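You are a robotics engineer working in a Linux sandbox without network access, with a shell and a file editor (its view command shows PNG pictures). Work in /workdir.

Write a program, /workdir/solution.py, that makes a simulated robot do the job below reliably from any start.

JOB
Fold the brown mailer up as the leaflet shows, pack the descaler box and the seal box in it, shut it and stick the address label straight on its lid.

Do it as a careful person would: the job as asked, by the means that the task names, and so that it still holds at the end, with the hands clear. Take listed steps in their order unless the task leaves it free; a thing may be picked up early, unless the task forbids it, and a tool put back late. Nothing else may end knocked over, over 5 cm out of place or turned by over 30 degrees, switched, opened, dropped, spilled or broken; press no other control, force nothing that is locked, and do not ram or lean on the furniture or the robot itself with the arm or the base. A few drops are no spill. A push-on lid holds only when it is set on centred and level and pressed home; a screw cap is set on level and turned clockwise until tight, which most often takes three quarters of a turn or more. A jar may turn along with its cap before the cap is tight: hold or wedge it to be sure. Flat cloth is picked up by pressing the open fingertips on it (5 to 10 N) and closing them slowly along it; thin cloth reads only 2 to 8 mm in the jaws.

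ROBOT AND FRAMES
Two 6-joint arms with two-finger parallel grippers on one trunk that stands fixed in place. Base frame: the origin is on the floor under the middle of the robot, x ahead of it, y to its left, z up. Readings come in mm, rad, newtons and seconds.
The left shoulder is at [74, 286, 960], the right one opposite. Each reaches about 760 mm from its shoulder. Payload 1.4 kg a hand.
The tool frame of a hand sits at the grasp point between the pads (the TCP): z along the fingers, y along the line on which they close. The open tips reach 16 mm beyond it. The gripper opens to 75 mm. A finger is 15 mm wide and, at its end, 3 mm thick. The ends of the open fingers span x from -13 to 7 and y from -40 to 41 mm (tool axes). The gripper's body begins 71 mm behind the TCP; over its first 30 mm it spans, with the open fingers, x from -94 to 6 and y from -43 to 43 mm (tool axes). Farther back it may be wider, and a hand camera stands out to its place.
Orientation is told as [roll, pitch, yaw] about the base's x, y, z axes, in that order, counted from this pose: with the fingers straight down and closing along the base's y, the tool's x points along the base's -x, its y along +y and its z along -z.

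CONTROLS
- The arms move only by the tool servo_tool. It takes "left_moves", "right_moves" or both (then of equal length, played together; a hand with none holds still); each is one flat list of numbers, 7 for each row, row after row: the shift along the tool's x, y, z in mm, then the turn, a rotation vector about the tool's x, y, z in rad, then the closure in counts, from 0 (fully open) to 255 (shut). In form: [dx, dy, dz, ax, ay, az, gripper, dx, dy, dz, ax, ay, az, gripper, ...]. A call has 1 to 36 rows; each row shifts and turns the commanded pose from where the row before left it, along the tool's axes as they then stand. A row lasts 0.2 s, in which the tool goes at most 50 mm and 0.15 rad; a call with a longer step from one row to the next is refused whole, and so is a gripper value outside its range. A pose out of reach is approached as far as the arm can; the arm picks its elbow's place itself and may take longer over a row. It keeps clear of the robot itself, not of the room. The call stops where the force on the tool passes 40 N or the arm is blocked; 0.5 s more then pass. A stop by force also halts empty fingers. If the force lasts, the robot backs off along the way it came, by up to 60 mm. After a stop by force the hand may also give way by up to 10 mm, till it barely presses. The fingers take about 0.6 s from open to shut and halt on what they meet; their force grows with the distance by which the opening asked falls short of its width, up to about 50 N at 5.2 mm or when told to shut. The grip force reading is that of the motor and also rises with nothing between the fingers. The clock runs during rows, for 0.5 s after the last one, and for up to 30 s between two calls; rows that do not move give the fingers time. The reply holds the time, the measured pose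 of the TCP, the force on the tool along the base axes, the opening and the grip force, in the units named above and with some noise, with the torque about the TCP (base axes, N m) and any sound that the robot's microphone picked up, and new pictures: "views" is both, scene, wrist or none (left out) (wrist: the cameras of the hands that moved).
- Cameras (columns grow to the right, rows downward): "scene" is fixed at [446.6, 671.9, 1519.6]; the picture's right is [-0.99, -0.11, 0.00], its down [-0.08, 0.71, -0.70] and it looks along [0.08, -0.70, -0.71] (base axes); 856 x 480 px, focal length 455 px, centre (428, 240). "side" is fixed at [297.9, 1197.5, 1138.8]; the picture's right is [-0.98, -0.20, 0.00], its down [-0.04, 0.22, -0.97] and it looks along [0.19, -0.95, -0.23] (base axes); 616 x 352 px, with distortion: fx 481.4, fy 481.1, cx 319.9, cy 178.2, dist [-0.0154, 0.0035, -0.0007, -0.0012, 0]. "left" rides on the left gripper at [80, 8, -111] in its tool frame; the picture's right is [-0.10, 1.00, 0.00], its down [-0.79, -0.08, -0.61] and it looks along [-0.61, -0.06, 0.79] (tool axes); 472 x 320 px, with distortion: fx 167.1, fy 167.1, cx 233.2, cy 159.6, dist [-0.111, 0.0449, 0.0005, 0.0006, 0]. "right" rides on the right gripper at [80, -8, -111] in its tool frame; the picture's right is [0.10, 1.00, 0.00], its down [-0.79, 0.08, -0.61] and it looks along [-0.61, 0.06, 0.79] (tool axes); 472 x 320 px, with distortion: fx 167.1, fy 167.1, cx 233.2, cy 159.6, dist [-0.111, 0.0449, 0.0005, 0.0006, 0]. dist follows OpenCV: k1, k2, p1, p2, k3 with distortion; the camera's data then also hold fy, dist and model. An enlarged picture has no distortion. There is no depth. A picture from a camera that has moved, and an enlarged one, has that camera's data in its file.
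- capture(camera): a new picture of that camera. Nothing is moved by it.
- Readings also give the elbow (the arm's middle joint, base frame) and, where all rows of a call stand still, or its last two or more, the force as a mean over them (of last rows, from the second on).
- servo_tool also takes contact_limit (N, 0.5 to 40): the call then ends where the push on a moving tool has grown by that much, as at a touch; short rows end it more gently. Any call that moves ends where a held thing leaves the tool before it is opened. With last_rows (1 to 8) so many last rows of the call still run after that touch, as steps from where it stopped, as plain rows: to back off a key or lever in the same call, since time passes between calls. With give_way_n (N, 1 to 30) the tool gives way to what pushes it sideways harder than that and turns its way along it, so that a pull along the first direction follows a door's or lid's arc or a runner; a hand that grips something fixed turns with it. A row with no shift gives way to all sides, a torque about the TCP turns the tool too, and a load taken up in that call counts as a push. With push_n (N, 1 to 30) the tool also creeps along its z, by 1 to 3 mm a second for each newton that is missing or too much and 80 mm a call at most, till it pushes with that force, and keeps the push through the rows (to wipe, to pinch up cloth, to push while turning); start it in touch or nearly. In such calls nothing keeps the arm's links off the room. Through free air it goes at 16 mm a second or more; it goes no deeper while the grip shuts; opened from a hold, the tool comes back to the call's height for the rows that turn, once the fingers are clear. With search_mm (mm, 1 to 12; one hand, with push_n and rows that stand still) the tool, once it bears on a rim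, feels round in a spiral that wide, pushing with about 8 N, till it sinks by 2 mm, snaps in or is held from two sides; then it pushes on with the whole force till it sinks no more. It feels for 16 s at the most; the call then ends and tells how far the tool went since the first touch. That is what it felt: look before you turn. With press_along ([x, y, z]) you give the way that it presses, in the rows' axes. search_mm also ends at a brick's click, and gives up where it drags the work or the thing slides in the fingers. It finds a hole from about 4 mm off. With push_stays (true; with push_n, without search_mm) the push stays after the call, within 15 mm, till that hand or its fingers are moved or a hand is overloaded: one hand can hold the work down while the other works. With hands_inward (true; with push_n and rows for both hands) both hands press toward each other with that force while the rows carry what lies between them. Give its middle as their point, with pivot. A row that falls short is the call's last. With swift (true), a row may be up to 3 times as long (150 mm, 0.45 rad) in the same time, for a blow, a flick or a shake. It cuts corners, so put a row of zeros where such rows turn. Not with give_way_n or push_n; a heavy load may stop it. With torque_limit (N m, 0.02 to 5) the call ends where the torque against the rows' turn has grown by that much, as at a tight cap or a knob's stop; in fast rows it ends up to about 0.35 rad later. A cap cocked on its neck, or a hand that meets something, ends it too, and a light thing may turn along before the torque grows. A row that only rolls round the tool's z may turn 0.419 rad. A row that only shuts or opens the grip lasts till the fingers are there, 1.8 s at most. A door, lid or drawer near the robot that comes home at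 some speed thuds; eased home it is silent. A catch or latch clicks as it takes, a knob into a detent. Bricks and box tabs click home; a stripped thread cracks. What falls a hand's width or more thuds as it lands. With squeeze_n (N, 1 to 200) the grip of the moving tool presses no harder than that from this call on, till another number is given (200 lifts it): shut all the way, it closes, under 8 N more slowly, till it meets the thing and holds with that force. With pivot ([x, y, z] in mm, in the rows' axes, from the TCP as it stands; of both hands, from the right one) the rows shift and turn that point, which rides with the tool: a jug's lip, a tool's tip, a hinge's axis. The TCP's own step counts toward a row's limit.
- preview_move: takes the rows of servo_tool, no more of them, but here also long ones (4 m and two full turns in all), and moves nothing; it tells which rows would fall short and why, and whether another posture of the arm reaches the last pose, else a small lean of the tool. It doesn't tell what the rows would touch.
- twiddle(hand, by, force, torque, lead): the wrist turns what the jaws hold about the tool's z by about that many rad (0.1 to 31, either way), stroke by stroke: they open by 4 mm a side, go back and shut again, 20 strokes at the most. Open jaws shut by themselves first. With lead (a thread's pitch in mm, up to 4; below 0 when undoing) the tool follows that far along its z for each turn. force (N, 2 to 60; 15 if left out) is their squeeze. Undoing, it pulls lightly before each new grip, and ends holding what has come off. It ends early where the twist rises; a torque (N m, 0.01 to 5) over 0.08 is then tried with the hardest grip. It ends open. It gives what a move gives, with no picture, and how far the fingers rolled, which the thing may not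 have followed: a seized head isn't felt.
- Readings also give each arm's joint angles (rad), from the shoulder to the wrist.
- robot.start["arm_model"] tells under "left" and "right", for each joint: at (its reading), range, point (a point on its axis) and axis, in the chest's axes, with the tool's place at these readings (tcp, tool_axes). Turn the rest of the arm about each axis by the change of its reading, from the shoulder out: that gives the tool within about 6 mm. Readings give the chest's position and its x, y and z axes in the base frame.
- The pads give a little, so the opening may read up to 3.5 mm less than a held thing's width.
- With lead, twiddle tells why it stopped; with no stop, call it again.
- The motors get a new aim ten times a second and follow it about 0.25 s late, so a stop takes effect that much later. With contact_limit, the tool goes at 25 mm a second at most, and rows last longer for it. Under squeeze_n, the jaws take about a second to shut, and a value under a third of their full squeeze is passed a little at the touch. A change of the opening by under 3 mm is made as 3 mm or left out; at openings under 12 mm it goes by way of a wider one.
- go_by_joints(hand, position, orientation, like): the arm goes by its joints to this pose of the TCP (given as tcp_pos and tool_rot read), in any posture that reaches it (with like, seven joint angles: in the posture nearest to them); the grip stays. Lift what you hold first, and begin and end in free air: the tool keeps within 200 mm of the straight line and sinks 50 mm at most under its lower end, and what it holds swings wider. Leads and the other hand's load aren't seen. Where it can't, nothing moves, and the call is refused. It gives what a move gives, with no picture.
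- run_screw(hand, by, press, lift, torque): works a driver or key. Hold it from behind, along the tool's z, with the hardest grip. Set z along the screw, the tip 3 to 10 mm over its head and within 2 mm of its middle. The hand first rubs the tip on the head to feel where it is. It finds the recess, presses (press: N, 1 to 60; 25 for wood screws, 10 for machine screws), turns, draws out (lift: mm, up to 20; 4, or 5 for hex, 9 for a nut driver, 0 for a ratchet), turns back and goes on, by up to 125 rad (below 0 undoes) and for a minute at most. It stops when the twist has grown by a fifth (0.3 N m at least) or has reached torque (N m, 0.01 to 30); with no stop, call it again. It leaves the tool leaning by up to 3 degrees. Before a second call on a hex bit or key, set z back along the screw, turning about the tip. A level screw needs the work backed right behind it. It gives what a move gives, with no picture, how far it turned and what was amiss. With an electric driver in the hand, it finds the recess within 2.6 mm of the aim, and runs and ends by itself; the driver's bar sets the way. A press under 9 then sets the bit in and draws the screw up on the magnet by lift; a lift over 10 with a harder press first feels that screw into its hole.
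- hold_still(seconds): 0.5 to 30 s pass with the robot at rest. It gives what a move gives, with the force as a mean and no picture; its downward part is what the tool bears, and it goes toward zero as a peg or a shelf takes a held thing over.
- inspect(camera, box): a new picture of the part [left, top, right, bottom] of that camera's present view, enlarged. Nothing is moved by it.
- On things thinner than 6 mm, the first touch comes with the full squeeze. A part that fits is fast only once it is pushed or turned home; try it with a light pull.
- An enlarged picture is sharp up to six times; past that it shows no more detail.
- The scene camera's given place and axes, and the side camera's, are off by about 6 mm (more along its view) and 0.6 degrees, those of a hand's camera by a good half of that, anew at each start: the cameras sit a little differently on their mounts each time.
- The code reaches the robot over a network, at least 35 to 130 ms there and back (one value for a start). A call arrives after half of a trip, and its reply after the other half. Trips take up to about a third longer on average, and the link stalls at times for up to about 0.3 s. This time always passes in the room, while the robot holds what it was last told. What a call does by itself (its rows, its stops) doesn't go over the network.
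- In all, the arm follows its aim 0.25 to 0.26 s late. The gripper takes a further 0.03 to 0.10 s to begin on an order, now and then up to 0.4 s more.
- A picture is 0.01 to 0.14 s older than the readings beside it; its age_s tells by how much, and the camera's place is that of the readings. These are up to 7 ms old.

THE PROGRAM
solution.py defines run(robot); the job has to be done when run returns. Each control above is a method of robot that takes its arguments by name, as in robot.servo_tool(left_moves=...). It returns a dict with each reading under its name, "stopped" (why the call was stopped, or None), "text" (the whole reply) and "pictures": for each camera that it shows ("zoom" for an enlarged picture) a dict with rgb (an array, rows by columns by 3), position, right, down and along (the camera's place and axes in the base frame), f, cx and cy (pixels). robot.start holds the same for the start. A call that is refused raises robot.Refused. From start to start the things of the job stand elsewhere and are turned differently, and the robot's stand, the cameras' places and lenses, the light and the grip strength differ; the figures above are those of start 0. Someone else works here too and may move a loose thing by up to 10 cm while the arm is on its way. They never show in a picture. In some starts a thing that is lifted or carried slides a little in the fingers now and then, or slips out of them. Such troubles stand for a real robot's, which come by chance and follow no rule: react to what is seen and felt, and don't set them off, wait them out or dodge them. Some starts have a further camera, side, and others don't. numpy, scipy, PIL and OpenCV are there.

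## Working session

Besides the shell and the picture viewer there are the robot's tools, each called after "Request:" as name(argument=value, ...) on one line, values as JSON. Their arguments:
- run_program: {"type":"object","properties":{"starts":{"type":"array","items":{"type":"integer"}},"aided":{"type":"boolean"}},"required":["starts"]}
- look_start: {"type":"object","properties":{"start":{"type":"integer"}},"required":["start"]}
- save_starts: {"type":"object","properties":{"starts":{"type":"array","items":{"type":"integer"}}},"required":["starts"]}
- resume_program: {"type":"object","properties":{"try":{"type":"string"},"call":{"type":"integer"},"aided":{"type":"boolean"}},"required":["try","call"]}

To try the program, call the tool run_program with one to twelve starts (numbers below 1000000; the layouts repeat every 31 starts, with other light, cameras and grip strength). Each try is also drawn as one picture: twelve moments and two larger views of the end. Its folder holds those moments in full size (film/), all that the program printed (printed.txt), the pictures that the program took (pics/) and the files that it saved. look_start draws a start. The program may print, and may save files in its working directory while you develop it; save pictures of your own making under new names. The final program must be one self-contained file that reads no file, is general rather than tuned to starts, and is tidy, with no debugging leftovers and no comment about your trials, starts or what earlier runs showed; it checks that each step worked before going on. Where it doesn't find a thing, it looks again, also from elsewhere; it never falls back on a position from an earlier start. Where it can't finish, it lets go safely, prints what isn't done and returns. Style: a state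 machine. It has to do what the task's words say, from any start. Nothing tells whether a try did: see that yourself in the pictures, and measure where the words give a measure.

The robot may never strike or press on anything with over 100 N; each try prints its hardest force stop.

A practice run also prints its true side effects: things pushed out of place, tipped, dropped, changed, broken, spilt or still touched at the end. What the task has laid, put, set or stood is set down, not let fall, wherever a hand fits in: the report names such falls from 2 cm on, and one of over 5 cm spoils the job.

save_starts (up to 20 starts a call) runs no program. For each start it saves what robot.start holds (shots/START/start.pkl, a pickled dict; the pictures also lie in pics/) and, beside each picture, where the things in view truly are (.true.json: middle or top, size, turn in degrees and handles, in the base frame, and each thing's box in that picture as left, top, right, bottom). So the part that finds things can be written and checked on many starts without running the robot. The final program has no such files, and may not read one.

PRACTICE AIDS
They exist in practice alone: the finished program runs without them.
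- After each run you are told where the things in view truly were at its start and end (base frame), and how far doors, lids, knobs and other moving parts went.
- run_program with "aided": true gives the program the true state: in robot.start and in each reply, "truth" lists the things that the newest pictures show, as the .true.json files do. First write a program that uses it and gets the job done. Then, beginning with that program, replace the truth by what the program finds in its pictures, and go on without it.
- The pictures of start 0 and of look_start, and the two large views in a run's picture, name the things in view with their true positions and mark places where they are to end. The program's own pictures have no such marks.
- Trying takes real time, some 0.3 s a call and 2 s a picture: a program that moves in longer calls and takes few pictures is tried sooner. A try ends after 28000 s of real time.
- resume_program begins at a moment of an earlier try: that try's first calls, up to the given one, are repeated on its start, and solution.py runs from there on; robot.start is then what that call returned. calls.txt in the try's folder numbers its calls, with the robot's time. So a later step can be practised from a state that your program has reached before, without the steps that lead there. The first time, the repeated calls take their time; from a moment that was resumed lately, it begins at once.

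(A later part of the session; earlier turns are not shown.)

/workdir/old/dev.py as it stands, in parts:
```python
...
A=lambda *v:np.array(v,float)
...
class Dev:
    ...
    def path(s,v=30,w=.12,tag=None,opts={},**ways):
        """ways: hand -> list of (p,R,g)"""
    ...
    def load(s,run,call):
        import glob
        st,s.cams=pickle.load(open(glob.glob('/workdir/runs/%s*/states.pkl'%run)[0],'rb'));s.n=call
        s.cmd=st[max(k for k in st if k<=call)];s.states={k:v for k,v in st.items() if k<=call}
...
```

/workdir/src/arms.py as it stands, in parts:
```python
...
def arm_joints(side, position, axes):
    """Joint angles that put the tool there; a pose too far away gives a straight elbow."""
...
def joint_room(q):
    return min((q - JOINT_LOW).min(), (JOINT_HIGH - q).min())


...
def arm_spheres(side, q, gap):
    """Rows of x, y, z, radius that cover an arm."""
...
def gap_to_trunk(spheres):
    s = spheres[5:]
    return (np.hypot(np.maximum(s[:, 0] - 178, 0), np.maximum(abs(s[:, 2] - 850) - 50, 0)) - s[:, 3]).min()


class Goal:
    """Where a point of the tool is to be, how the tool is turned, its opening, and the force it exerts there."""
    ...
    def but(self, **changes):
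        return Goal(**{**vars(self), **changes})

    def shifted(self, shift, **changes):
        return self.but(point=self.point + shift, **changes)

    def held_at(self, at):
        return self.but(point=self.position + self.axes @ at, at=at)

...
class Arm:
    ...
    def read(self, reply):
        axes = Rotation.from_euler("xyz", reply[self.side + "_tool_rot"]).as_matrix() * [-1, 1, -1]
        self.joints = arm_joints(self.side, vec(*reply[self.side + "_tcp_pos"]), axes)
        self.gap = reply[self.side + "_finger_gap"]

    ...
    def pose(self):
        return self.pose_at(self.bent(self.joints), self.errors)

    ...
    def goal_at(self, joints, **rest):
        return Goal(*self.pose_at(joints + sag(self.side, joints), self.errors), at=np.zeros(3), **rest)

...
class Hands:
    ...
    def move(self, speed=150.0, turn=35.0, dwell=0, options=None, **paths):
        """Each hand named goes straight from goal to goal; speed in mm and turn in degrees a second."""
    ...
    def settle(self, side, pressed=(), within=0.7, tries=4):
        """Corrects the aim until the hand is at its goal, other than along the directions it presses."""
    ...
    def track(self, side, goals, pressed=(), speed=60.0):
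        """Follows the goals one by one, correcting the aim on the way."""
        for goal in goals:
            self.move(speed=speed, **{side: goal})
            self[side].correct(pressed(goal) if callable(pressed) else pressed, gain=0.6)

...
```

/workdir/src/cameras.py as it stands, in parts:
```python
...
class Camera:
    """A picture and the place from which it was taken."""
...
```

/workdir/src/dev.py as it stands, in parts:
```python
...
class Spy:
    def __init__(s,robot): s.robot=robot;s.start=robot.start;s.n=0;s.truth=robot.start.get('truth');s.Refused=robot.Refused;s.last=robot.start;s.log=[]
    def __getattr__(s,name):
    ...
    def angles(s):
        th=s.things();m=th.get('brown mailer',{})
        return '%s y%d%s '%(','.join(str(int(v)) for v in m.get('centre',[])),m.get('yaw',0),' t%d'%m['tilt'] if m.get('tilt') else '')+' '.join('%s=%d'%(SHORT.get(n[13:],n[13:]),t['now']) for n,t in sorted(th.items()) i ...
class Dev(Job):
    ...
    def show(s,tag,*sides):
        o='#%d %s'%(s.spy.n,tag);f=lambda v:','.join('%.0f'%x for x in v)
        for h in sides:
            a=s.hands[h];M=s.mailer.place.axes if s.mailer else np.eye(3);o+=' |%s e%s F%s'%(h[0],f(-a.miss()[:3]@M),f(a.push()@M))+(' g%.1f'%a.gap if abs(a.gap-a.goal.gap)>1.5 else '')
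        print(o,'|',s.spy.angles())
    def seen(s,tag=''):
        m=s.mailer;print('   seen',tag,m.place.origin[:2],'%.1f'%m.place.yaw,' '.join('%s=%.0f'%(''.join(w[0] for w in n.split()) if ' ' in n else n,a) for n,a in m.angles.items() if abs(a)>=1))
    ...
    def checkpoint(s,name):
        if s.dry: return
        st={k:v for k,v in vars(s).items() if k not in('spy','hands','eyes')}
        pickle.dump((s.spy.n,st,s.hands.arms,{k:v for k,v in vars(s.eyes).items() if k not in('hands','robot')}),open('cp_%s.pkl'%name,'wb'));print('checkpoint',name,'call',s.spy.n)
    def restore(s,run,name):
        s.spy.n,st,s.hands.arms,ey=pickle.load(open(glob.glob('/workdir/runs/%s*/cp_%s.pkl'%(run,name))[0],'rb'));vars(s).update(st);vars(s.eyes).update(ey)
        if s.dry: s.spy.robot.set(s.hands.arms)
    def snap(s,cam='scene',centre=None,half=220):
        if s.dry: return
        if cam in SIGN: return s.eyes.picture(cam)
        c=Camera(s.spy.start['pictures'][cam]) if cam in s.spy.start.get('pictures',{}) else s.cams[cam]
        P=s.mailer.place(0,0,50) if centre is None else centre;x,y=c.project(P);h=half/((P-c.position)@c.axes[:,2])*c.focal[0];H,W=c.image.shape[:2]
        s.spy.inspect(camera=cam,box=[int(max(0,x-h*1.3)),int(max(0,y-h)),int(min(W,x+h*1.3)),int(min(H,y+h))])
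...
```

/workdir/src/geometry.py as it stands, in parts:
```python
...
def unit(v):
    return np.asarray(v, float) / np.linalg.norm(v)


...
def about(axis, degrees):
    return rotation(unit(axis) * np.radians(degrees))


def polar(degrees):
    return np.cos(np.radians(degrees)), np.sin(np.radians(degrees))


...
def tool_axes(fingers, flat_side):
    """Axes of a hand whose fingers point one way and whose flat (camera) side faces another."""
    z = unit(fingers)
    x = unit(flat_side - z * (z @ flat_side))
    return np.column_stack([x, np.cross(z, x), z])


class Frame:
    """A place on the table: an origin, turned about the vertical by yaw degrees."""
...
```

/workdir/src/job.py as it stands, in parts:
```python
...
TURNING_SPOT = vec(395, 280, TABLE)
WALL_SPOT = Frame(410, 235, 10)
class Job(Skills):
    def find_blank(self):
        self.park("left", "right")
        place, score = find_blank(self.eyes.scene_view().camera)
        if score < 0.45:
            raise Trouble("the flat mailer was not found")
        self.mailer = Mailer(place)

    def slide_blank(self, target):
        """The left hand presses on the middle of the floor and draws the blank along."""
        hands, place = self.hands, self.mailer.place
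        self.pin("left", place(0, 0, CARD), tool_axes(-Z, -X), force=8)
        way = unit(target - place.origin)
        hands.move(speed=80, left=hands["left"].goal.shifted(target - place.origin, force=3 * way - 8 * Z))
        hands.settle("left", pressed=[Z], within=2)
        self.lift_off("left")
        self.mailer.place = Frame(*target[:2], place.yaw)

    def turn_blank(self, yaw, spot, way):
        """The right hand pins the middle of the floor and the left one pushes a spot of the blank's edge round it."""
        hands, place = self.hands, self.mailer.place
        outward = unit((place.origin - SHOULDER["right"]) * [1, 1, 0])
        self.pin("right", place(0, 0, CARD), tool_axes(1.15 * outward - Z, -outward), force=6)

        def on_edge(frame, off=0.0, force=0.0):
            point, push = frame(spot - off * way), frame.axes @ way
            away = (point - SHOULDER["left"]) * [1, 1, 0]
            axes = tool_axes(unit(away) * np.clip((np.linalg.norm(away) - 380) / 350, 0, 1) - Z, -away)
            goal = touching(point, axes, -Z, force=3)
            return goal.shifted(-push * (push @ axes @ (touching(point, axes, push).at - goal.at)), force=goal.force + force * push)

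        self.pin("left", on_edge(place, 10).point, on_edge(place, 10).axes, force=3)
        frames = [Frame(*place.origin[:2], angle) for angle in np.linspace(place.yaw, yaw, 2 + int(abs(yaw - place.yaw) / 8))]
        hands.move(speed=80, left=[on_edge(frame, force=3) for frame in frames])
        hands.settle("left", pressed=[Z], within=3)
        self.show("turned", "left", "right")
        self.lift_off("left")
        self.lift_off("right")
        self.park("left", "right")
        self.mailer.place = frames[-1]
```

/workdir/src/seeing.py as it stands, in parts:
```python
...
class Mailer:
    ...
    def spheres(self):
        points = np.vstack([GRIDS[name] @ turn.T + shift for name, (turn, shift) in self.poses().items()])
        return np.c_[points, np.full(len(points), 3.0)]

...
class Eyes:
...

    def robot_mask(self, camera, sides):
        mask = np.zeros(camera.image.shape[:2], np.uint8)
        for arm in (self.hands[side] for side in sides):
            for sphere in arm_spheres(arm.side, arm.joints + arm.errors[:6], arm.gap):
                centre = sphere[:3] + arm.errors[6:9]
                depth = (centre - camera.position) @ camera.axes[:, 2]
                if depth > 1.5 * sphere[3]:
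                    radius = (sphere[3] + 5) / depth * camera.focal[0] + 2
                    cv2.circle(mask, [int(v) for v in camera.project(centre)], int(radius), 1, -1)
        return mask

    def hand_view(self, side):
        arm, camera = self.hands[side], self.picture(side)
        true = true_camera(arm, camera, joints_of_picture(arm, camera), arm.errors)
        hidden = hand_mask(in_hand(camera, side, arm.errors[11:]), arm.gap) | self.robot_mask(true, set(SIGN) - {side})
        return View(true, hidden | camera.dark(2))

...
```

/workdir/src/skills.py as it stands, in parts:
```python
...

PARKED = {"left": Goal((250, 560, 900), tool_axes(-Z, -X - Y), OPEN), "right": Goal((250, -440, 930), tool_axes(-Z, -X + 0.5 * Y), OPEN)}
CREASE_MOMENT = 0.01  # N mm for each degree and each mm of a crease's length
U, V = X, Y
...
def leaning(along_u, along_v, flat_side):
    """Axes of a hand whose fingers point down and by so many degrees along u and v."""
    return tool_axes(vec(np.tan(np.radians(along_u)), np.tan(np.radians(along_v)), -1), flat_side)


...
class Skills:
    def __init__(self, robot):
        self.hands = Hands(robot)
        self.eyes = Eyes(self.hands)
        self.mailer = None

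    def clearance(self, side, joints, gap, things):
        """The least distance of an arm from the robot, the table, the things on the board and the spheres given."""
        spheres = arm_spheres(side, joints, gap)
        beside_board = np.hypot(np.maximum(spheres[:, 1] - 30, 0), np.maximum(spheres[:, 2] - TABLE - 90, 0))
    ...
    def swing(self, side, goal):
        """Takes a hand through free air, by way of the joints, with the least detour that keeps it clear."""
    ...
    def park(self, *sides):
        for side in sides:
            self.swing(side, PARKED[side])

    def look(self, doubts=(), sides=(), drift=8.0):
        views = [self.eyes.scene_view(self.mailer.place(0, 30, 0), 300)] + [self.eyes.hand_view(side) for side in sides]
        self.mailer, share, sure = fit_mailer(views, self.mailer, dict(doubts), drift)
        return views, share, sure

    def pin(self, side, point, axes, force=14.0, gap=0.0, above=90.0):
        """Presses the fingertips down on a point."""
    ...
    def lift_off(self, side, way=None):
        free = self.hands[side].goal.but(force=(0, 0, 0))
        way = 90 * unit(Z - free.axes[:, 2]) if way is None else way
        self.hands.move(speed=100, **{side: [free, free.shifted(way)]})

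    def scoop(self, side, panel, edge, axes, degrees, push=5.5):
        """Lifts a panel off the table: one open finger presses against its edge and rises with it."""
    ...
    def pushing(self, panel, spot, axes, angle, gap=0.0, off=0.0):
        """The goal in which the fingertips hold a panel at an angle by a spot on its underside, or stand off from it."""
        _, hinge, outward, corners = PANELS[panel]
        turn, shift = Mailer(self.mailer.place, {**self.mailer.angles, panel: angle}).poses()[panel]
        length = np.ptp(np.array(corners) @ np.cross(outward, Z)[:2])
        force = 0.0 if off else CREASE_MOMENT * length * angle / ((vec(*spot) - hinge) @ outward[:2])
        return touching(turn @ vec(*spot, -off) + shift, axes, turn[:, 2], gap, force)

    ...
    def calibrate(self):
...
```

Request:
resume_program(try="021_start0", call=133, aided=true)

```text
start 0: the program crashed; ended at 250 s after 0 calls; force stops 0; side effects: none; picture: runs/022_start0/film.png
truly, at the start (base frame, mm): brown mailer middle [424.0, 115.0, 741.0], turned -84.0 degrees; descaler box middle [561.0, -416.0, 762.0], turned -17.0 degrees; brown mailer inside top [428.0, 115.0, 743.0], turned -84.0 degrees; seal box middle [586.0, -335.0, 761.0], turned -17.0 degrees; address label middle [616.0, -241.0, 827.0], turned -17.0 degrees; brown mailer right front ear middle [345.0, -16.0, 741.0], turned to -0.0 degrees (shut 90.0, open 0.0); brown mailer front wall middle [332.0, 106.0, 741.0], turned to 0.0 degrees (shut 90.0, open 0.0); brown mailer right outer wall middle [437.0, -15.0, 741.0], turned to 0.0 degrees (shut 90.0, open 0.0); brown mailer right wall top middle [440.0, -49.0, 741.0], turned to 0.0 degrees (shut 90.0, open 0.0); brown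 mailer left front ear middle [321.0, 228.0, 741.0], turned to -0.0 degrees (shut 90.0, open 0.0); brown mailer right inner wall middle [443.0, -84.0, 741.0], turned to 0.0 degrees (shut 90.0, open 0.0); brown mailer left outer wall middle [412.0, 244.0, 741.0], turned to 0.0 degrees (shut 90.0, open 0.0); brown mailer right back ear middle [527.0, 2.0, 741.0], turned to 0.0 degrees (shut 90.0, open 0.0); brown mailer back wall middle [517.0, 124.0, 741.0], turned to -0.0 degrees (shut 90.0, open 0.0); brown mailer left wall top middle [408.0, 279.0, 741.0], turned to 0.0 degrees (shut 90.0, open 0.0); brown mailer left inner wall middle [405.0, 313.0, 741.0], turned to 0.0 degrees (shut 90.0, open 0.0)
truly, at the end (base frame, mm): brown mailer middle [393.0, 232.0, 741.0], turned -13.0 degrees; descaler box middle [561.0, -416.0, 762.0], turned -17.0 degrees; brown mailer inside top [394.0, 236.0, 743.0], turned -13.0 degrees; seal box middle [586.0, -335.0, 761.0], turned -17.0 degrees; address label middle [616.0, -241.0, 827.0], turned -17.0 degrees; brown mailer left lid wing middle [326.0, 437.0, 742.0], turned to 0.0 degrees (shut 90.0, open 0.0); brown mailer tuck flap middle [453.0, 498.0, 742.0], turned to -0.0 degrees (shut 90.0, open 0.0); brown mailer left back ear middle [294.0, 348.0, 742.0], turned to 0.0 degrees (shut 90.0, open 0.0); brown mailer lid middle [434.0, 412.0, 742.0], turned to 0.0 degrees (shut 90.0, open 0.0); brown mailer left inner wall middle [199.0, 275.0, 741.0], turned to 0.0 degrees (shut 90.0, open 0.0); brown mailer back wall middle [414.0, 323.0, 741.0], turned to -0.0 degrees (shut 90.0, open 0.0); brown mailer left wall top middle [233.0, 268.0, 742.0], turned to -0.0 degrees (shut 90.0, open 0.0); brown mailer left outer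 wall middle [267.0, 260.0, 742.0], turned to 0.0 degrees (shut 90.0, open 0.0); brown mailer right lid wing middle [542.0, 389.0, 742.0], turned to 0.0 degrees (shut 90.0, open 0.0); service pack board middle [595.0, -306.0, 746.0], turned -17.0 degrees; brown mailer left front ear middle [254.0, 169.0, 742.0], turned to 0.0 degrees (shut 90.0, open 0.0)
truly, parts that move: brown mailer right front ear turns from 90 (shut) to 0 (open) degrees: -0 at the start, -0 to -0 on the way, 0 at the end; brown mailer front wall turns from 90 (shut) to 0 (open) degrees: 0 at the start, 0 to 0 on the way, 0 at the end; brown mailer right outer wall turns from 90 (shut) to 0 (open) degrees: 0 at the start, 0 to 0 on the way, 0 at the end; brown mailer right wall top turns from 90 (shut) to 0 (open) degrees: 0 at the start, 0 to 0 on the way, -0 at the end; brown mailer left front ear turns from 90 (shut) to 0 (open) degrees: -0 at the start, -0 to -0 on the way, 0 at the end; brown mailer right inner wall turns from 90 (shut) to 0 (open) degrees: 0 at the start, 0 to 0 on the way, 0 at the end; brown mailer left outer wall turns from 90 (shut) to 0 (open) degrees: 0 at the start, -0.2 to 0 on the way, 0 at the end; brown mailer right back ear turns from 90 (shut) to 0 (open) degrees: 0 at the start, 0 to 0 on the way, 0 at the end
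Traceback (most recent call last):
  File "/workdir/src/dev.py", line 59, in run
    d=Dev(robot);d.dry=getattr(robot,'dry',False) is True
  File "/workdir/src/dev.py", line 28, in __init__
    s.spy=Spy(robot);Job.__init__(s,s.spy)
                     ~~~~~~~~~~~~^^^^^^^^^
  File "/workdir/src/skills.py", line 29, in __init__
    self.eyes = Eyes(self.hands)
                ~~~~^^^^^^^^^^^^
  File "/workdir/src/seeing.py", line 141, in __init__
    self.scene = Camera(self.robot.start["pictures"]["scene"])
                        ~~~~~~~~~~~~~~~~~~~~~~~~~~~~^^^^^^^^^
KeyError: 'scene'
```

```bash
cd /workdir && python3 - <<'EOF'
s=open('src/dev.py').read()
s=s.replace("s.start=robot.start;","s.start=dict(robot.start);s.start['pictures']={'scene':pickle.load(open('/workdir/shots/0/start.pkl','rb'))['pictures']['scene'],**robot.start.get('pictures',{})};")
s=s.replace("c=Camera(s.spy.start['pictures'][cam]) if cam in s.spy.start.get('pictures',{}) else s.cams[cam]","c=s.eyes.scene if cam=='scene' else s.cams[cam]")
open('src/dev.py','w').write(s)
EOF
```

```text
(no output)
```

Request:
resume_program(try="021_start0", call=133, aided=true)

```text
start 0: the program ran to its end; ended at 302 s after 38 calls; force stops 0; side effects: none; picture: runs/023_start0/film.png
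truly, at the start (base frame, mm): brown mailer middle [424.0, 115.0, 741.0], turned -84.0 degrees; descaler box middle [561.0, -416.0, 762.0], turned -17.0 degrees; brown mailer inside top [428.0, 115.0, 743.0], turned -84.0 degrees; seal box middle [586.0, -335.0, 761.0], turned -17.0 degrees; address label middle [616.0, -241.0, 827.0], turned -17.0 degrees; brown mailer right front ear middle [345.0, -16.0, 741.0], turned to -0.0 degrees (shut 90.0, open 0.0); brown mailer front wall middle [332.0, 106.0, 741.0], turned to 0.0 degrees (shut 90.0, open 0.0); brown mailer right outer wall middle [437.0, -15.0, 741.0], turned to 0.0 degrees (shut 90.0, open 0.0); brown mailer right wall top middle [440.0, -49.0, 741.0], turned to 0.0 degrees (shut 90.0, open 0.0); brown mailer left front ear middle [321.0, 228.0, 741.0], turned to -0.0 degrees (shut 90.0, open 0.0); brown mailer right inner wall middle [443.0, -84.0, 741.0], turned to 0.0 degrees (shut 90.0, open 0.0); brown mailer left outer wall middle [412.0, 244.0, 741.0], turned to 0.0 degrees (shut 90.0, open 0.0); brown mailer right back ear middle [527.0, 2.0, 741.0], turned to 0.0 degrees (shut 90.0, open 0.0); brown mailer back wall middle [517.0, 124.0, 741.0], turned to -0.0 degrees (shut 90.0, open 0.0); brown mailer left wall top middle [408.0, 279.0, 741.0], turned to 0.0 degrees (shut 90.0, open 0.0); brown mailer left inner wall middle [405.0, 313.0, 741.0], turned to 0.0 degrees (shut 90.0, open 0.0)
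truly, at the end (base frame, mm): brown mailer middle [454.0, 228.0, 742.0], turned -10.0 degrees; descaler box middle [561.0, -416.0, 762.0], turned -17.0 degrees; brown mailer inside top [455.0, 232.0, 743.0], turned -10.0 degrees; seal box middle [586.0, -335.0, 761.0], turned -17.0 degrees; address label middle [616.0, -241.0, 827.0], turned -17.0 degrees; brown mailer back wall middle [470.0, 320.0, 742.0], turned to -0.0 degrees (shut 90.0, open 0.0); brown mailer front wall middle [438.0, 137.0, 742.0], turned to 0.0 degrees (shut 90.0, open 0.0); brown mailer right outer wall middle [582.0, 206.0, 742.0], turned to 0.0 degrees (shut 90.0, open 0.0); brown mailer right back ear middle [590.0, 298.0, 742.0], turned to 0.0 degrees (shut 90.0, open 0.0); brown mailer right front ear middle [559.0, 117.0, 742.0], turned to 0.0 degrees (shut 90.0, open 0.0); brown mailer right wall top middle [616.0, 200.0, 742.0], turned to -0.0 degrees (shut 90.0, open 0.0); brown mailer left outer wall middle [326.0, 250.0, 742.0], turned to 0.0 degrees (shut 90.0, open 0.0); brown mailer right inner wall middle [650.0, 194.0, 742.0], turned to 0.0 degrees (shut 90.0, open 0.0); brown mailer left back ear middle [349.0, 339.0, 742.0], turned to 0.0 degrees (shut 90.0, open 0.0); brown mailer left front ear middle [318.0, 158.0, 742.0], turned to 0.0 degrees (shut 90.0, open 0.0); brown mailer lid middle [485.0, 410.0, 742.0], turned to 0.0 degrees (shut 90.0, open 0.0)
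truly, parts that move: brown mailer right front ear turns from 90 (shut) to 0 (open) degrees: -0 at the start, -0 to -0 on the way, 0 at the end; brown mailer front wall turns from 90 (shut) to 0 (open) degrees: 0 at the start, 0 to 0 on the way, 0 at the end; brown mailer right outer wall turns from 90 (shut) to 0 (open) degrees: 0 at the start, 0 to 0 on the way, 0 at the end; brown mailer right wall top turns from 90 (shut) to 0 (open) degrees: 0 at the start, 0 to 0 on the way, -0 at the end; brown mailer left front ear turns from 90 (shut) to 0 (open) degrees: -0 at the start, -0 to -0 on the way, 0 at the end; brown mailer right inner wall turns from 90 (shut) to 0 (open) degrees: 0 at the start, 0 to 0 on the way, 0 at the end; brown mailer left outer wall turns from 90 (shut) to 0 (open) degrees: 0 at the start, 0 to 0 on the way, 0 at the end; brown mailer right back ear turns from 90 (shut) to 0 (open) degrees: 0 at the start, 0 to 0 on the way, 0 at the end
#139 pin 8 |l e0,-0,-0 F-0,-0,-8 | 393,232,741 y-13 
#140 drag |l e-25,-6,0 F2,1,-8 | 393,232,741 y-13 
#141 drag |l e-41,-10,1 F3,1,-8 | 401,232,741 y-12 
#142 drag |l e-41,-10,2 F3,1,-9 | 422,232,741 y-12 
#143 wait |l e-38,-9,1 F3,1,-9 | 424,232,741 y-11 
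   seen  q0.92 [432.7 228.8] -11.6 
#150 pin 14 |l e-1,1,0 F0,-0,-17 | 432,232,741 y-11 
#151 drag |l e25,6,1 F-1,-1,-16 | 432,232,741 y-11 
#152 drag |l e49,11,1 F-3,-1,-14 | 432,232,741 y-11 
#153 drag |l e72,15,2 F-5,-2,-11 | 430,231,741 y-11 
#154 wait |l e71,15,2 F-5,-2,-11 | 430,231,741 y-11 
   seen  q0.91 [412.  226.6] -12.7 
#163 pin 4 |l e3,-1,0 F-0,-0,-4 | 411,229,741 y-12 
#164 drag |l e-19,-6,0 F2,0,-4 | 413,229,741 y-12 
#165 drag |l e-22,-8,1 F2,0,-5 | 431,228,741 y-11 
#166 drag |l e-18,-6,1 F2,0,-5 | 453,228,741 y-10 
#167 wait |l e-17,-6,1 F2,0,-5 | 454,228,741 y-10 
   seen  q0.89 [454.9 225. ] -10.3 
TROUBLE the left hand cannot reach [583. 202. 833.] ['File "solution.py", line 14, in run', 'File "/workdir/src/skills.py", line 72, in pin', 'File "/workdir/src/skills.py", line 57, in swing']
#170 trouble |l e-2,-3,-5 F-0,0,2 |r e2,2,-1 F-0,0,1 | 454,228,742 y-10
```

```bash
cd /workdir && python3 - <<'EOF'
s=open('src/skills.py').read()
i=s.index('PARKED = ');j=s.index('CREASE_MOMENT')
s=s[:i]+s[j:]
s=s.replace("""        self.mailer = None

""",'''        self.mailer = None
        self.parking = {side: min((vec(-SIGN[side] * heading, 0.0, 1.65, 1.35, np.pi / 2, 0) for heading in (0.8, 1.2, 1.6, 2.0)),
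                                  key=lambda joints: self.eyes.share_hidden(arm_spheres(side, joints, OPEN))) for side in SIGN}

''',1)
s=s.replace("self.swing(side, PARKED[side])","self.swing(side, self.hands[side].goal_at(self.parking[side], gap=OPEN))")
s=s.replace('''        free = self.hands[side].goal.but(force=(0, 0, 0))
        way = 90 * unit(Z - free.axes[:, 2]) if way is None else way
        self.hands.move(speed=100, **{side: [free, free.shifted(way)]})
''','''        """Takes the strain off an arm, sideways first, and draws the hand back."""
        arm = self.hands[side]
        free = Goal(*arm.pose(), arm.goal.gap, np.zeros(3)).held_at(arm.goal.at)
        way = 90 * unit(Z - free.axes[:, 2]) if way is None else way
        arm.trim = np.zeros(6)
        self.hands.move(speed=100, **{side: [free.but(force=Z * min(0, arm.goal.force[2]))] * 2 + [free, free.shifted(way)]})
''')
s=s.replace("[self.eyes.hand_view(side) for side in sides]","[self.eyes.hand_view(side) for side in SIGN if abs(self.hands[side].joints - self.parking[side]).max() > 0.2]").replace("def look(self, doubts=(), sides=(), drift=8.0)","def look(self, doubts=(), drift=8.0)")
open('src/skills.py','w').write(s)
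s=open('src/seeing.py').read()
s=s.replace("    def robot_mask(self",'''    def share_hidden(self, spheres):
        """How much of the table the spheres hide from the scene camera."""
        rays = np.mgrid[220:700:30, -400:500:30, TABLE:TABLE + 1].reshape(3, -1).T - self.scene.position
        rays /= np.linalg.norm(rays, axis=1, keepdims=True)
        centres = spheres[:, :3] - self.scene.position
        return ((centres**2).sum(1) - (rays @ centres.T) ** 2 < (spheres[:, 3] + 15) ** 2).any(1).mean()

    def robot_mask(self''')
open('src/seeing.py','w').write(s)
s=open('src/job.py').read()
s=s.replace('tool_axes(-Z, -X), force=8)','tool_axes(-Z, -X), force=6)').replace("force=3 * way - 8 * Z","force=2.6 * way - 6 * Z")
s=s.replace("tool_axes(1.15 * outward - Z, -outward), force=6","tool_axes(1.1 * outward - Z, np.cross(outward, Z)), force=6")
s=s.replace('''        self.park("left", "right")
        self.mailer.place = frames[-1]''','''        self.mailer.place = frames[-1]''')
open('src/job.py','w').write(s)
EOF
cat > solution.py <<'EOF'
import sys; sys.path.insert(0,'/workdir/src')
from dev import *
@experiment
def run(d):
    print({k:v[0] for k,v in d.parking.items()})
    d.find_blank();d.seen();d.show('found')
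    d.slide_blank(TURNING_SPOT);d.show('slid');d.park('left')
    d.calibrate();d.seen();d.show('cal');print(np.median(d.misses),np.max(d.misses))
    if d.mailer.place.yaw<-50: d.turn_blank(-35,vec(-205,57,0),-V);d.look(drift=20)
    d.turn_blank(WALL_SPOT.yaw,vec(83,265,0),-U);d.look(drift=20);d.show('turned');d.park('right')
    d.slide_blank(WALL_SPOT.origin);d.look(drift=20);d.show('slid')
    d.checkpoint('A')
EOF
for n in 0 17 26 9; do python3 mock.py $n; done; grep -h left /tmp/mock/out.txt | head -1
```

```text
{'left': np.float64(1.6), 'right': np.float64(-0.8)}MOCK turn_blank 42 {'left trunk': -18}
MOCK lift_off 84 {'left trunk': -13}
mock done
MOCK turn_blank 42 {'left trunk': -18}
MOCK lift_off 84 {'left trunk': -13}
mock done
mock done
MOCK turn_blank 42 {'left trunk': -18}
MOCK lift_off 84 {'left trunk': -13}
mock done
```

```bash
cd /workdir && sed -i 's/yaw<-50: d.turn_blank(-35/yaw<-60: d.turn_blank(-48/' solution.py && for n in 0 1 3 12; do python3 mock.py $n; done
```

```text
mock done
mock done
mock done
mock done
```

Request:
run_program(starts=[0,17], aided=true)

```text
start 0: the program ran to its end; ended at 235 s after 133 calls; force stops 0; side effects: none; picture: runs/024_start0/film.png
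truly, at the start (base frame, mm): brown mailer middle [424.0, 115.0, 741.0], turned -84.0 degrees; descaler box middle [561.0, -416.0, 762.0], turned -17.0 degrees; brown mailer inside top [428.0, 115.0, 743.0], turned -84.0 degrees; seal box middle [586.0, -335.0, 761.0], turned -17.0 degrees; address label middle [616.0, -241.0, 827.0], turned -17.0 degrees; brown mailer right front ear middle [345.0, -16.0, 741.0], turned to -0.0 degrees (shut 90.0, open 0.0); brown mailer front wall middle [332.0, 106.0, 741.0], turned to 0.0 degrees (shut 90.0, open 0.0); brown mailer right outer wall middle [437.0, -15.0, 741.0], turned to 0.0 degrees (shut 90.0, open 0.0); brown mailer right wall top middle [440.0, -49.0, 741.0], turned to 0.0 degrees (shut 90.0, open 0.0); brown mailer left front ear middle [321.0, 228.0, 741.0], turned to -0.0 degrees (shut 90.0, open 0.0); brown mailer right inner wall middle [443.0, -84.0, 741.0], turned to 0.0 degrees (shut 90.0, open 0.0); brown mailer left outer wall middle [412.0, 244.0, 741.0], turned to 0.0 degrees (shut 90.0, open 0.0); brown mailer right back ear middle [527.0, 2.0, 741.0], turned to 0.0 degrees (shut 90.0, open 0.0); brown mailer back wall middle [517.0, 124.0, 741.0], turned to -0.0 degrees (shut 90.0, open 0.0); brown mailer left wall top middle [408.0, 279.0, 741.0], turned to 0.0 degrees (shut 90.0, open 0.0); brown mailer left inner wall middle [405.0, 313.0, 741.0], turned to 0.0 degrees (shut 90.0, open 0.0)
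truly, at the end (base frame, mm): brown mailer middle [399.0, 235.0, 741.0], turned 9.0 degrees; descaler box middle [561.0, -416.0, 762.0], turned -17.0 degrees; brown mailer inside top [399.0, 239.0, 743.0], turned 9.0 degrees; seal box middle [586.0, -335.0, 761.0], turned -17.0 degrees; address label middle [616.0, -241.0, 827.0], turned -17.0 degrees; brown mailer back wall middle [385.0, 328.0, 742.0], turned to 0.0 degrees (shut 90.0, open 0.0); brown mailer front wall middle [413.0, 144.0, 742.0], turned to 0.0 degrees (shut 90.0, open 0.0); brown mailer right outer wall middle [528.0, 255.0, 742.0], turned to 0.0 degrees (shut 90.0, open 0.0); brown mailer left outer wall middle [271.0, 216.0, 742.0], turned to 0.0 degrees (shut 90.0, open 0.0); brown mailer right back ear middle [507.0, 344.0, 742.0], turned to 0.0 degrees (shut 90.0, open 0.0); brown mailer right front ear middle [534.0, 163.0, 742.0], turned to 0.0 degrees (shut 90.0, open 0.0); brown mailer right wall top middle [562.0, 260.0, 742.0], turned to -0.0 degrees (shut 90.0, open 0.0); brown mailer left back ear middle [265.0, 308.0, 742.0], turned to 0.0 degrees (shut 90.0, open 0.0); brown mailer left front ear middle [292.0, 126.0, 742.0], turned to 0.0 degrees (shut 90.0, open 0.0); brown mailer left wall top middle [236.0, 211.0, 742.0], turned to -0.0 degrees (shut 90.0, open 0.0); brown mailer lid middle [372.0, 418.0, 741.0], turned to -0.0 degrees (shut 90.0, open 0.0)
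truly, parts that move: brown mailer right front ear turns from 90 (shut) to 0 (open) degrees: -0 at the start, -0 to -0 on the way, 0 at the end; brown mailer front wall turns from 90 (shut) to 0 (open) degrees: 0 at the start, 0 to 0 on the way, 0 at the end; brown mailer right outer wall turns from 90 (shut) to 0 (open) degrees: 0 at the start, 0 to 0 on the way, 0 at the end; brown mailer right wall top turns from 90 (shut) to 0 (open) degrees: 0 at the start, 0 to 0 on the way, -0 at the end; brown mailer left front ear turns from 90 (shut) to 0 (open) degrees: -0 at the start, -0 to -0 on the way, 0 at the end; brown mailer right inner wall turns from 90 (shut) to 0 (open) degrees: 0 at the start, 0 to 0 on the way, 0 at the end; brown mailer left outer wall turns from 90 (shut) to 0 (open) degrees: 0 at the start, 0 to 0.6 on the way, 0 at the end; brown mailer right back ear turns from 90 (shut) to 0 (open) degrees: 0 at the start, 0 to 0 on the way, 0 at the end
{'left': np.float64(1.2), 'right': np.float64(-0.8)}
   seen  [426.9 122. ] -84.7 
#3 found | 424,115,741 y-84 
#13 slid | 397,242,741 y-90 
   seen  [398.3 239.3] -90.7 
#83 cal | 397,242,741 y-90 
1.1760420328761827 2.483864774889489
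#98 turned |l e4,-11,1 F-0,-1,-3 |r e0,-3,2 F-2,2,-8 | 378,226,741 y-51 
   seen  q0.83 [379.5 224.1] -51.8 
#118 turned |l e3,-0,1 F-2,-3,-2 |r e-2,-3,2 F-0,2,-7 | 361,232,741 y7 
   seen  q0.87 [363.1 230.6] 6.2 
#123 turned | 361,232,742 y7 
   seen  q0.93 [401.1 232.5] 8.1 
#133 slid | 399,235,741 y9 
checkpoint A call 133

start 17: the program ran to its end; ended at 246 s after 129 calls; force stops 0; side effects: none; picture: runs/024_start17/film.png
truly, at the start (base frame, mm): brown mailer middle [316.0, 205.0, 741.0], turned -138.0 degrees; descaler box middle [379.0, -149.0, 762.0], turned -100.0 degrees; brown mailer inside top [319.0, 202.0, 743.0], turned -138.0 degrees; seal box middle [463.0, -163.0, 761.0], turned -100.0 degrees; address label middle [559.0, -180.0, 827.0], turned -100.0 degrees; brown mailer back wall middle [379.0, 136.0, 741.0], turned to -0.0 degrees (shut 90.0, open 0.0); brown mailer right outer wall middle [220.0, 118.0, 741.0], turned to 0.0 degrees (shut 90.0, open 0.0); brown mailer right back ear middle [287.0, 55.0, 741.0], turned to 0.0 degrees (shut 90.0, open 0.0); brown mailer right wall top middle [194.0, 95.0, 741.0], turned to 0.0 degrees (shut 90.0, open 0.0); brown mailer front wall middle [254.0, 274.0, 741.0], turned to 0.0 degrees (shut 90.0, open 0.0); brown mailer right front ear middle [164.0, 191.0, 741.0], turned to -0.0 degrees (shut 90.0, open 0.0); brown mailer right lid wing middle [359.0, -7.0, 741.0], turned to 0.0 degrees (shut 90.0, open 0.0); brown mailer right inner wall middle [168.0, 72.0, 741.0], turned to 0.0 degrees (shut 90.0, open 0.0); brown mailer lid middle [440.0, 68.0, 741.0], turned to 0.0 degrees (shut 90.0, open 0.0); brown mailer left outer wall middle [413.0, 292.0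, 741.0], turned to 0.0 degrees (shut 90.0, open 0.0); brown mailer left back ear middle [468.0, 219.0, 741.0], turned to 0.0 degrees (shut 90.0, open 0.0)
truly, at the end (base frame, mm): brown mailer middle [399.0, 236.0, 741.0], turned 10.0 degrees; descaler box middle [379.0, -149.0, 762.0], turned -100.0 degrees; brown mailer inside top [398.0, 240.0, 743.0], turned 10.0 degrees; seal box middle [463.0, -163.0, 761.0], turned -100.0 degrees; address label middle [559.0, -180.0, 827.0], turned -100.0 degrees; brown mailer front wall middle [416.0, 145.0, 742.0], turned to 0.0 degrees (shut 90.0, open 0.0); brown mailer back wall middle [382.0, 328.0, 742.0], turned to 0.0 degrees (shut 90.0, open 0.0); brown mailer right outer wall middle [527.0, 260.0, 742.0], turned to 0.0 degrees (shut 90.0, open 0.0); brown mailer right front ear middle [536.0, 168.0, 742.0], turned to 0.0 degrees (shut 90.0, open 0.0); brown mailer left outer wall middle [271.0, 212.0, 742.0], turned to 0.0 degrees (shut 90.0, open 0.0); brown mailer right back ear middle [503.0, 348.0, 742.0], turned to 0.0 degrees (shut 90.0, open 0.0); brown mailer right wall top middle [561.0, 266.0, 742.0], turned to -0.0 degrees (shut 90.0, open 0.0); brown mailer left front ear middle [295.0, 124.0, 742.0], turned to 0.0 degrees (shut 90.0, open 0.0); brown mailer left back ear middle [262.0, 304.0, 742.0], turned to 0.1 degrees (shut 90.0, open 0.0); brown mailer left wall top middle [237.0, 206.0, 742.0], turned to -0.0 degrees (shut 90.0, open 0.0); brown mailer right inner wall middle [595.0, 272.0, 742.0], turned to 0.0 degrees (shut 90.0, open 0.0)
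truly, parts that move: brown mailer back wall turns from 90 (shut) to 0 (open) degrees: -0 at the start, -0 to -0 on the way, 0 at the end; brown mailer right outer wall turns from 90 (shut) to 0 (open) degrees: 0 at the start, 0 to 0 on the way, 0 at the end; brown mailer right back ear turns from 90 (shut) to 0 (open) degrees: 0 at the start, 0 to 0 on the way, 0 at the end; brown mailer right wall top turns from 90 (shut) to 0 (open) degrees: 0 at the start, 0 to 0 on the way, -0 at the end; brown mailer front wall turns from 90 (shut) to 0 (open) degrees: 0 at the start, 0 to 0 on the way, 0 at the end; brown mailer right front ear turns from 90 (shut) to 0 (open) degrees: -0 at the start, -0 to -0 on the way, 0 at the end; brown mailer right lid wing turns from 90 (shut) to 0 (open) degrees: 0 at the start, 0 to 0 on the way, 0 at the end; brown mailer right inner wall turns from 90 (shut) to 0 (open) degrees: 0 at the start, 0 to 0 on the way, 0 at the end
{'left': np.float64(2.0), 'right': np.float64(-0.8)}
   seen  [317.7 191.4] -137.7 
#3 found | 316,205,741 y-138 
#10 slid | 376,272,742 y-142 
   seen  [373.  273.5] -142.4 
#80 cal | 376,272,742 y-142 
0.8652609288876392 3.138677864854129
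#95 turned |l e9,0,-0 F1,-2,-5 |r e1,-4,1 F-2,-0,-8 | 326,250,742 y-61 
   seen  q0.93 [322.5 251.1] -60.7 
#111 turned |l e1,1,-0 F-2,-4,-4 |r e-3,-4,1 F-0,2,-7 | 304,260,741 y5 
   seen  q0.93 [300.8 261.4] 5.6 
#116 turned | 304,260,742 y5 
   seen  q0.95 [396.8 236.5] 10.4 
#129 slid | 399,236,741 y10 
checkpoint A call 129
```

```bash
cd /workdir && cat > solution.py <<'EOF'
import sys; sys.path.insert(0,'/workdir/src')
from dev import *
@experiment
def run(d):
    d.restore('024_start0','A');H=d.hands;P=d.mailer.place;A=P.axes
    d.pin('right',P(0,-12,CARD),A@leaning(0,45,-U),force=16);d.show('pin','right')
    d.scoop('left','flap',(0,FLAP_EDGE),A@leaning(0,-15,-U),45)
    d.lift_off('left',A@vec(0,45,30));d.show('scooped','left','right');d.look({'flap':30,'lid':10,'back':10})
    P=d.mailer.place;A=P.axes;ax=A@leaning(0,-60,-U)
    def at(r,a): c,s=polar(a);return Goal(P(0,HALF_DEPTH+r*c,r*s),ax)
    d.touching=('flap','lid','back')
    H.move(left=Goal(P(0,335,50),ax));H.move(left=Goal(P(0,325,6),ax));H.settle('left',within=1.5);d.show('low','left');d.snap('side');
    for r,a in((215,2),(195,22),(150,42),(100,52),(52,58)):
        H.move(speed=80,left=at(r,a));d.show('shovel %d'%r,'left')
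    d.snap('side')
    for a in(70,85,100,115,130,142,152,160,167):
        H.track('left',[d.pushing('back',(0,113),A@leaning(0,-np.interp(a,(70,130),(60,42)),-U),a)]);d.show('push %d'%a,'left','right')
    H.settle('left');d.show('settled','left','right');d.snap('side');d.snap()
    H.move(speed=80,left=[d.pushing('back',(0,113),A@leaning(0,-50,-U),a,off=2) for a in(150,125,100,75)]);d.lift_off('left',A@vec(0,80,0));d.show('released','left');d.snap('side')
    d.mailer.angles.update(back=85,lid=-10,flap=20);d.look({'back':15,'lid':25,'flap':25})
    d.checkpoint('B')
EOF
python3 - <<'EOF'
s=open('/workdir/src/dev.py').read()
s=s.replace("c=s.eyes.scene if cam=='scene' else s.cams[cam]","c=s.eyes.scene if cam=='scene' else s.cams.get(cam) or Camera(pickle.load(open('/workdir/shots/0/start.pkl','rb'))['pictures']['side'])")
open('/workdir/src/dev.py','w').write(s)
EOF
python3 mock.py 0
```

```text
mock done
Traceback (most recent call last):
  File "/workdir/mock.py", line 70, in <module>
    try: runpy.run_path('/workdir/solution.py')['run'](Mock(n))
         ~~~~~~~~~~~~~~~~~~~~~~~~~~~~~~~~~~~~~~~~~~~~~^^^^^^^^^
  File "/workdir/src/dev.py", line 61, in run
    try: f(d)
         ~^^^
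  File "/workdir/solution.py", line 7, in run
    d.scoop('left','flap',(0,FLAP_EDGE),A@leaning(0,-15,-U),45)
    ~~~~~~~^^^^^^^^^^^^^^^^^^^^^^^^^^^^^^^^^^^^^^^^^^^^^^^^^^^^
  File "/workdir/src/skills.py", line 103, in scoop
    hands.move(speed=40, **{side: goal.turned(hinge, turn, axes=axes, force=turn @ (1.5 * Z - push * outward))})
                                  ~~~~~~~~~~~^^^^^^^^^^^^^^^^^^^^^^^^^^^^^^^^^^^^^^^^^^^^^^^^^^^^^^^^^^^^^^^^^
  File "/workdir/src/arms.py", line 117, in turned
    return self.but(point=centre + turn @ (self.point - centre), axes=turn @ self.axes, **changes)
           ~~~~~~~~^^^^^^^^^^^^^^^^^^^^^^^^^^^^^^^^^^^^^^^^^^^^^^^^^^^^^^^^^^^^^^^^^^^^^^^^^^^^^^^
TypeError: arms.Goal.but() got multiple values for keyword argument 'axes'
```

```bash
cd /workdir && python3 - <<'EOF'
s=open('src/arms.py').read()
s=s.replace("return self.but(point=centre + turn @ (self.point - centre), axes=turn @ self.axes, **changes)","return self.but(point=centre + turn @ (self.point - centre), axes=turn @ self.axes).but(**changes)")
open('src/arms.py','w').write(s)
EOF
python3 mock.py 0
```

```text
mock done
Traceback (most recent call last):
  File "/workdir/mock.py", line 70, in <module>
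    try: runpy.run_path('/workdir/solution.py')['run'](Mock(n))
         ~~~~~~~~~~~~~~~~~~~~~~~~~~~~~~~~~~~~~~~~~~~~~^^^^^^^^^
  File "/workdir/src/dev.py", line 61, in run
    try: f(d)
         ~^^^
  File "/workdir/solution.py", line 8, in run
    d.lift_off('left',A@vec(0,45,30));d.show('scooped','left','right');d.look({'flap':30,'lid':10,'back':10})
                                                                       ~~~~~~^^^^^^^^^^^^^^^^^^^^^^^^^^^^^^^^
  File "/workdir/src/dev.py", line 38, in look
    views,share,sure=Job.look(s,*a,**k);s.seen(tag+' q%.2f'%share+''.join(' ~%.0f'%v for v in sure.values()));s.overlay(views,'v');return views,share,sure
                     ~~~~~~~~^^^^^^^^^^
  File "/workdir/src/skills.py", line 65, in look
    views = [self.eyes.scene_view(self.mailer.place(0, 30, 0), 300)] + [self.eyes.hand_view(side) for side in SIGN if abs(self.hands[side].joints - self.parking[side]).max() > 0.2]
             ~~~~~~~~~~~~~~~~~~~~^^^^^^^^^^^^^^^^^^^^^^^^^^^^^^^^^^
  File "/workdir/src/seeing.py", line 179, in scene_view
    camera = Camera(self.robot.inspect(camera="scene", box=[int(v) for v in box])["pictures"]["zoom"])
                    ~~~~~~~~~~~~~~~~~~~~~~~~~~~~~~~~~~~~~~~~~~~~~~~~~~~~~~~~~~~~~~~~~~~~~~~~~^^^^^^^^
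KeyError: 'zoom'
```

```bash
cd /workdir && sed -i "s/vars(s).update(st);/st.pop('dry',0);st.pop('touching',0);vars(s).update(st);/" src/dev.py && python3 mock.py 0
```

```text
MOCK run 12 {'left reach': (np.float64(-0.65), '[ 54.  93.  14. 125.  52.  64.]')}
MOCK run 12 {'left reach': (np.float64(-0.61), '[ 54.  95.  14. 123.  52.  64.]'), 'left trunk': -2}
MOCK run 14 {'left reach': (np.float64(-0.56), '[ 52.  97.  14. 120.  51.  63.]')}
MOCK run 17 {'arms': 4}
mock done
```

```bash
cd /workdir && cat > /tmp/r.py <<'EOF'
import sys; sys.path.insert(0,'/workdir/src')
from skills import *
def ok(side,p,ax):
    q=arm_joints(side,p-ax@TIP,ax);return joint_room(q)>.1 and gap_to_trunk(arm_spheres(side,q,0))>5
def oblique(az,tilt): return about(Z,az)@leaning(0,-tilt,-U)
for P in (Frame(400,235,10),Frame(380,215,25),Frame(420,215,35)):
  print(P.origin,P.yaw)
  for v,z in((335,6),(270,8),(240,70),(170,100),(120,80),(90,45),(60,52),(20,20)):
    print(v,z,[ (t,min([a for a in range(-40,80,5) if ok('left',P(0,v,z),P.axes@oblique(a,t))] or [99])) for t in(60,50,40,30)])
EOF
python3 /tmp/r.py
```

```text
[400. 235. 740.] 10.0
335 6 [(60, 99), (50, 25), (40, 15), (30, -5)]
270 8 [(60, 20), (50, 10), (40, -5), (30, -40)]
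240 70 [(60, 20), (50, 10), (40, -5), (30, -25)]
170 100 [(60, 10), (50, 0), (40, -15), (30, -35)]
120 80 [(60, -5), (50, -15), (40, -30), (30, -40)]
90 45 [(60, -10), (50, -25), (40, -40), (30, -40)]
60 52 [(60, -15), (50, -25), (40, -40), (30, -40)]
20 20 [(60, -25), (50, -35), (40, -40), (30, -40)]
[380. 215. 740.] 25.0
335 6 [(60, 99), (50, 99), (40, 99), (30, 99)]
270 8 [(60, 99), (50, 99), (40, 99), (30, 99)]
240 70 [(60, 99), (50, 99), (40, -40), (30, -40)]
170 100 [(60, 99), (50, -30), (40, -40), (30, -40)]
120 80 [(60, -30), (50, -40), (40, -40), (30, -40)]
90 45 [(60, -40), (50, -40), (40, -40), (30, -40)]
60 52 [(60, -40), (50, -40), (40, -40), (30, -40)]
20 20 [(60, -40), (50, -40), (40, -40), (30, -40)]
[420. 215. 740.] 35.0
335 6 [(60, 99), (50, 99), (40, 99), (30, 99)]
270 8 [(60, 99), (50, 99), (40, 99), (30, 99)]
240 70 [(60, 99), (50, 99), (40, -40), (30, -40)]
170 100 [(60, -30), (50, -40), (40, -40), (30, -40)]
120 80 [(60, -40), (50, -40), (40, -40), (30, -40)]
90 45 [(60, -40), (50, -40), (40, -40), (30, -40)]
60 52 [(60, -40), (50, -40), (40, -40), (30, -40)]
20 20 [(60, -40), (50, -40), (40, -40), (30, -40)]
```

```bash
cd /workdir && cat > solution.py <<'EOF'
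import sys; sys.path.insert(0,'/workdir/src')
from dev import *
@experiment
def run(d):
    d.restore('024_start0','A');H=d.hands;P=d.mailer.place;A=P.axes
    d.pin('right',P(0,-12,CARD),A@leaning(0,45,-U),force=16);d.show('pin','right')
    d.scoop('left','flap',(0,FLAP_EDGE),A@leaning(0,-15,-U),45)
    def at(r,a): c,s=polar(a);return P(0,HALF_DEPTH+r*c,r*s)
    g=H['left'].goal
    for r,a in((205,15),(195,35),(190,55),(185,75)):
        H.move(speed=80,left=g.but(point=at(r,a),force=(0,0,0),axes=A@about(Z,15)@leaning(0,-22,-U)));d.show('raise %d'%a,'left')
    d.snap('side')
    H.move(speed=80,left=H['left'].goal.but(point=at(255,50)));d.show('off','left')
    d.mailer.angles.update(back=25,lid=12,flap=20);d.look({'flap':20,'lid':10,'back':10});d.snap('side')
    P=d.mailer.place;A=P.axes
    def sh(r,a,az,t): return Goal(at(r,a),A@about(Z,az)@leaning(0,-t,-U))
    d.touching=('flap','lid','back')
    H.move(left=[sh(270,40,20,35),sh(250,10,20,48),sh(180,7,14,52)]);d.show('low','left');d.snap('side');
    for a in((110,25,5,56),(52,50,0,58)):
        H.move(speed=80,left=sh(*a));d.show('shovel','left')
    d.snap('side')
    for a in(70,85,100,115,130,142,152,160,167):
        H.track('left',[d.pushing('back',(0,113),A@leaning(0,-np.interp(a,(70,130),(56,42)),-U),a)]);d.show('push %d'%a,'left','right')
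    H.settle('left');d.show('settled','left','right');d.snap('side');d.snap()
    H.move(speed=80,left=[d.pushing('back',(0,113),A@leaning(0,-52,-U),a,off=2) for a in(150,125,100,75)]);d.lift_off('left',A@vec(0,80,0));d.show('released','left');d.snap('side')
    d.mailer.angles.update(back=85,lid=-10,flap=20);d.look({'back':15,'lid':25,'flap':25})
    d.checkpoint('B')
EOF
python3 mock.py 0
```

```text
MOCK run 20 {'left right wing': -13, 'left left wing': -7}
MOCK run 23 {'left left wing': -3, 'left right wing': -14}
MOCK run 23 {'left right wing': -6}
MOCK run 23 {'arms': 4}
MOCK run 25 {'left right wing': -6}
MOCK lift_off 84 {'left right wing': -14}
mock done
```

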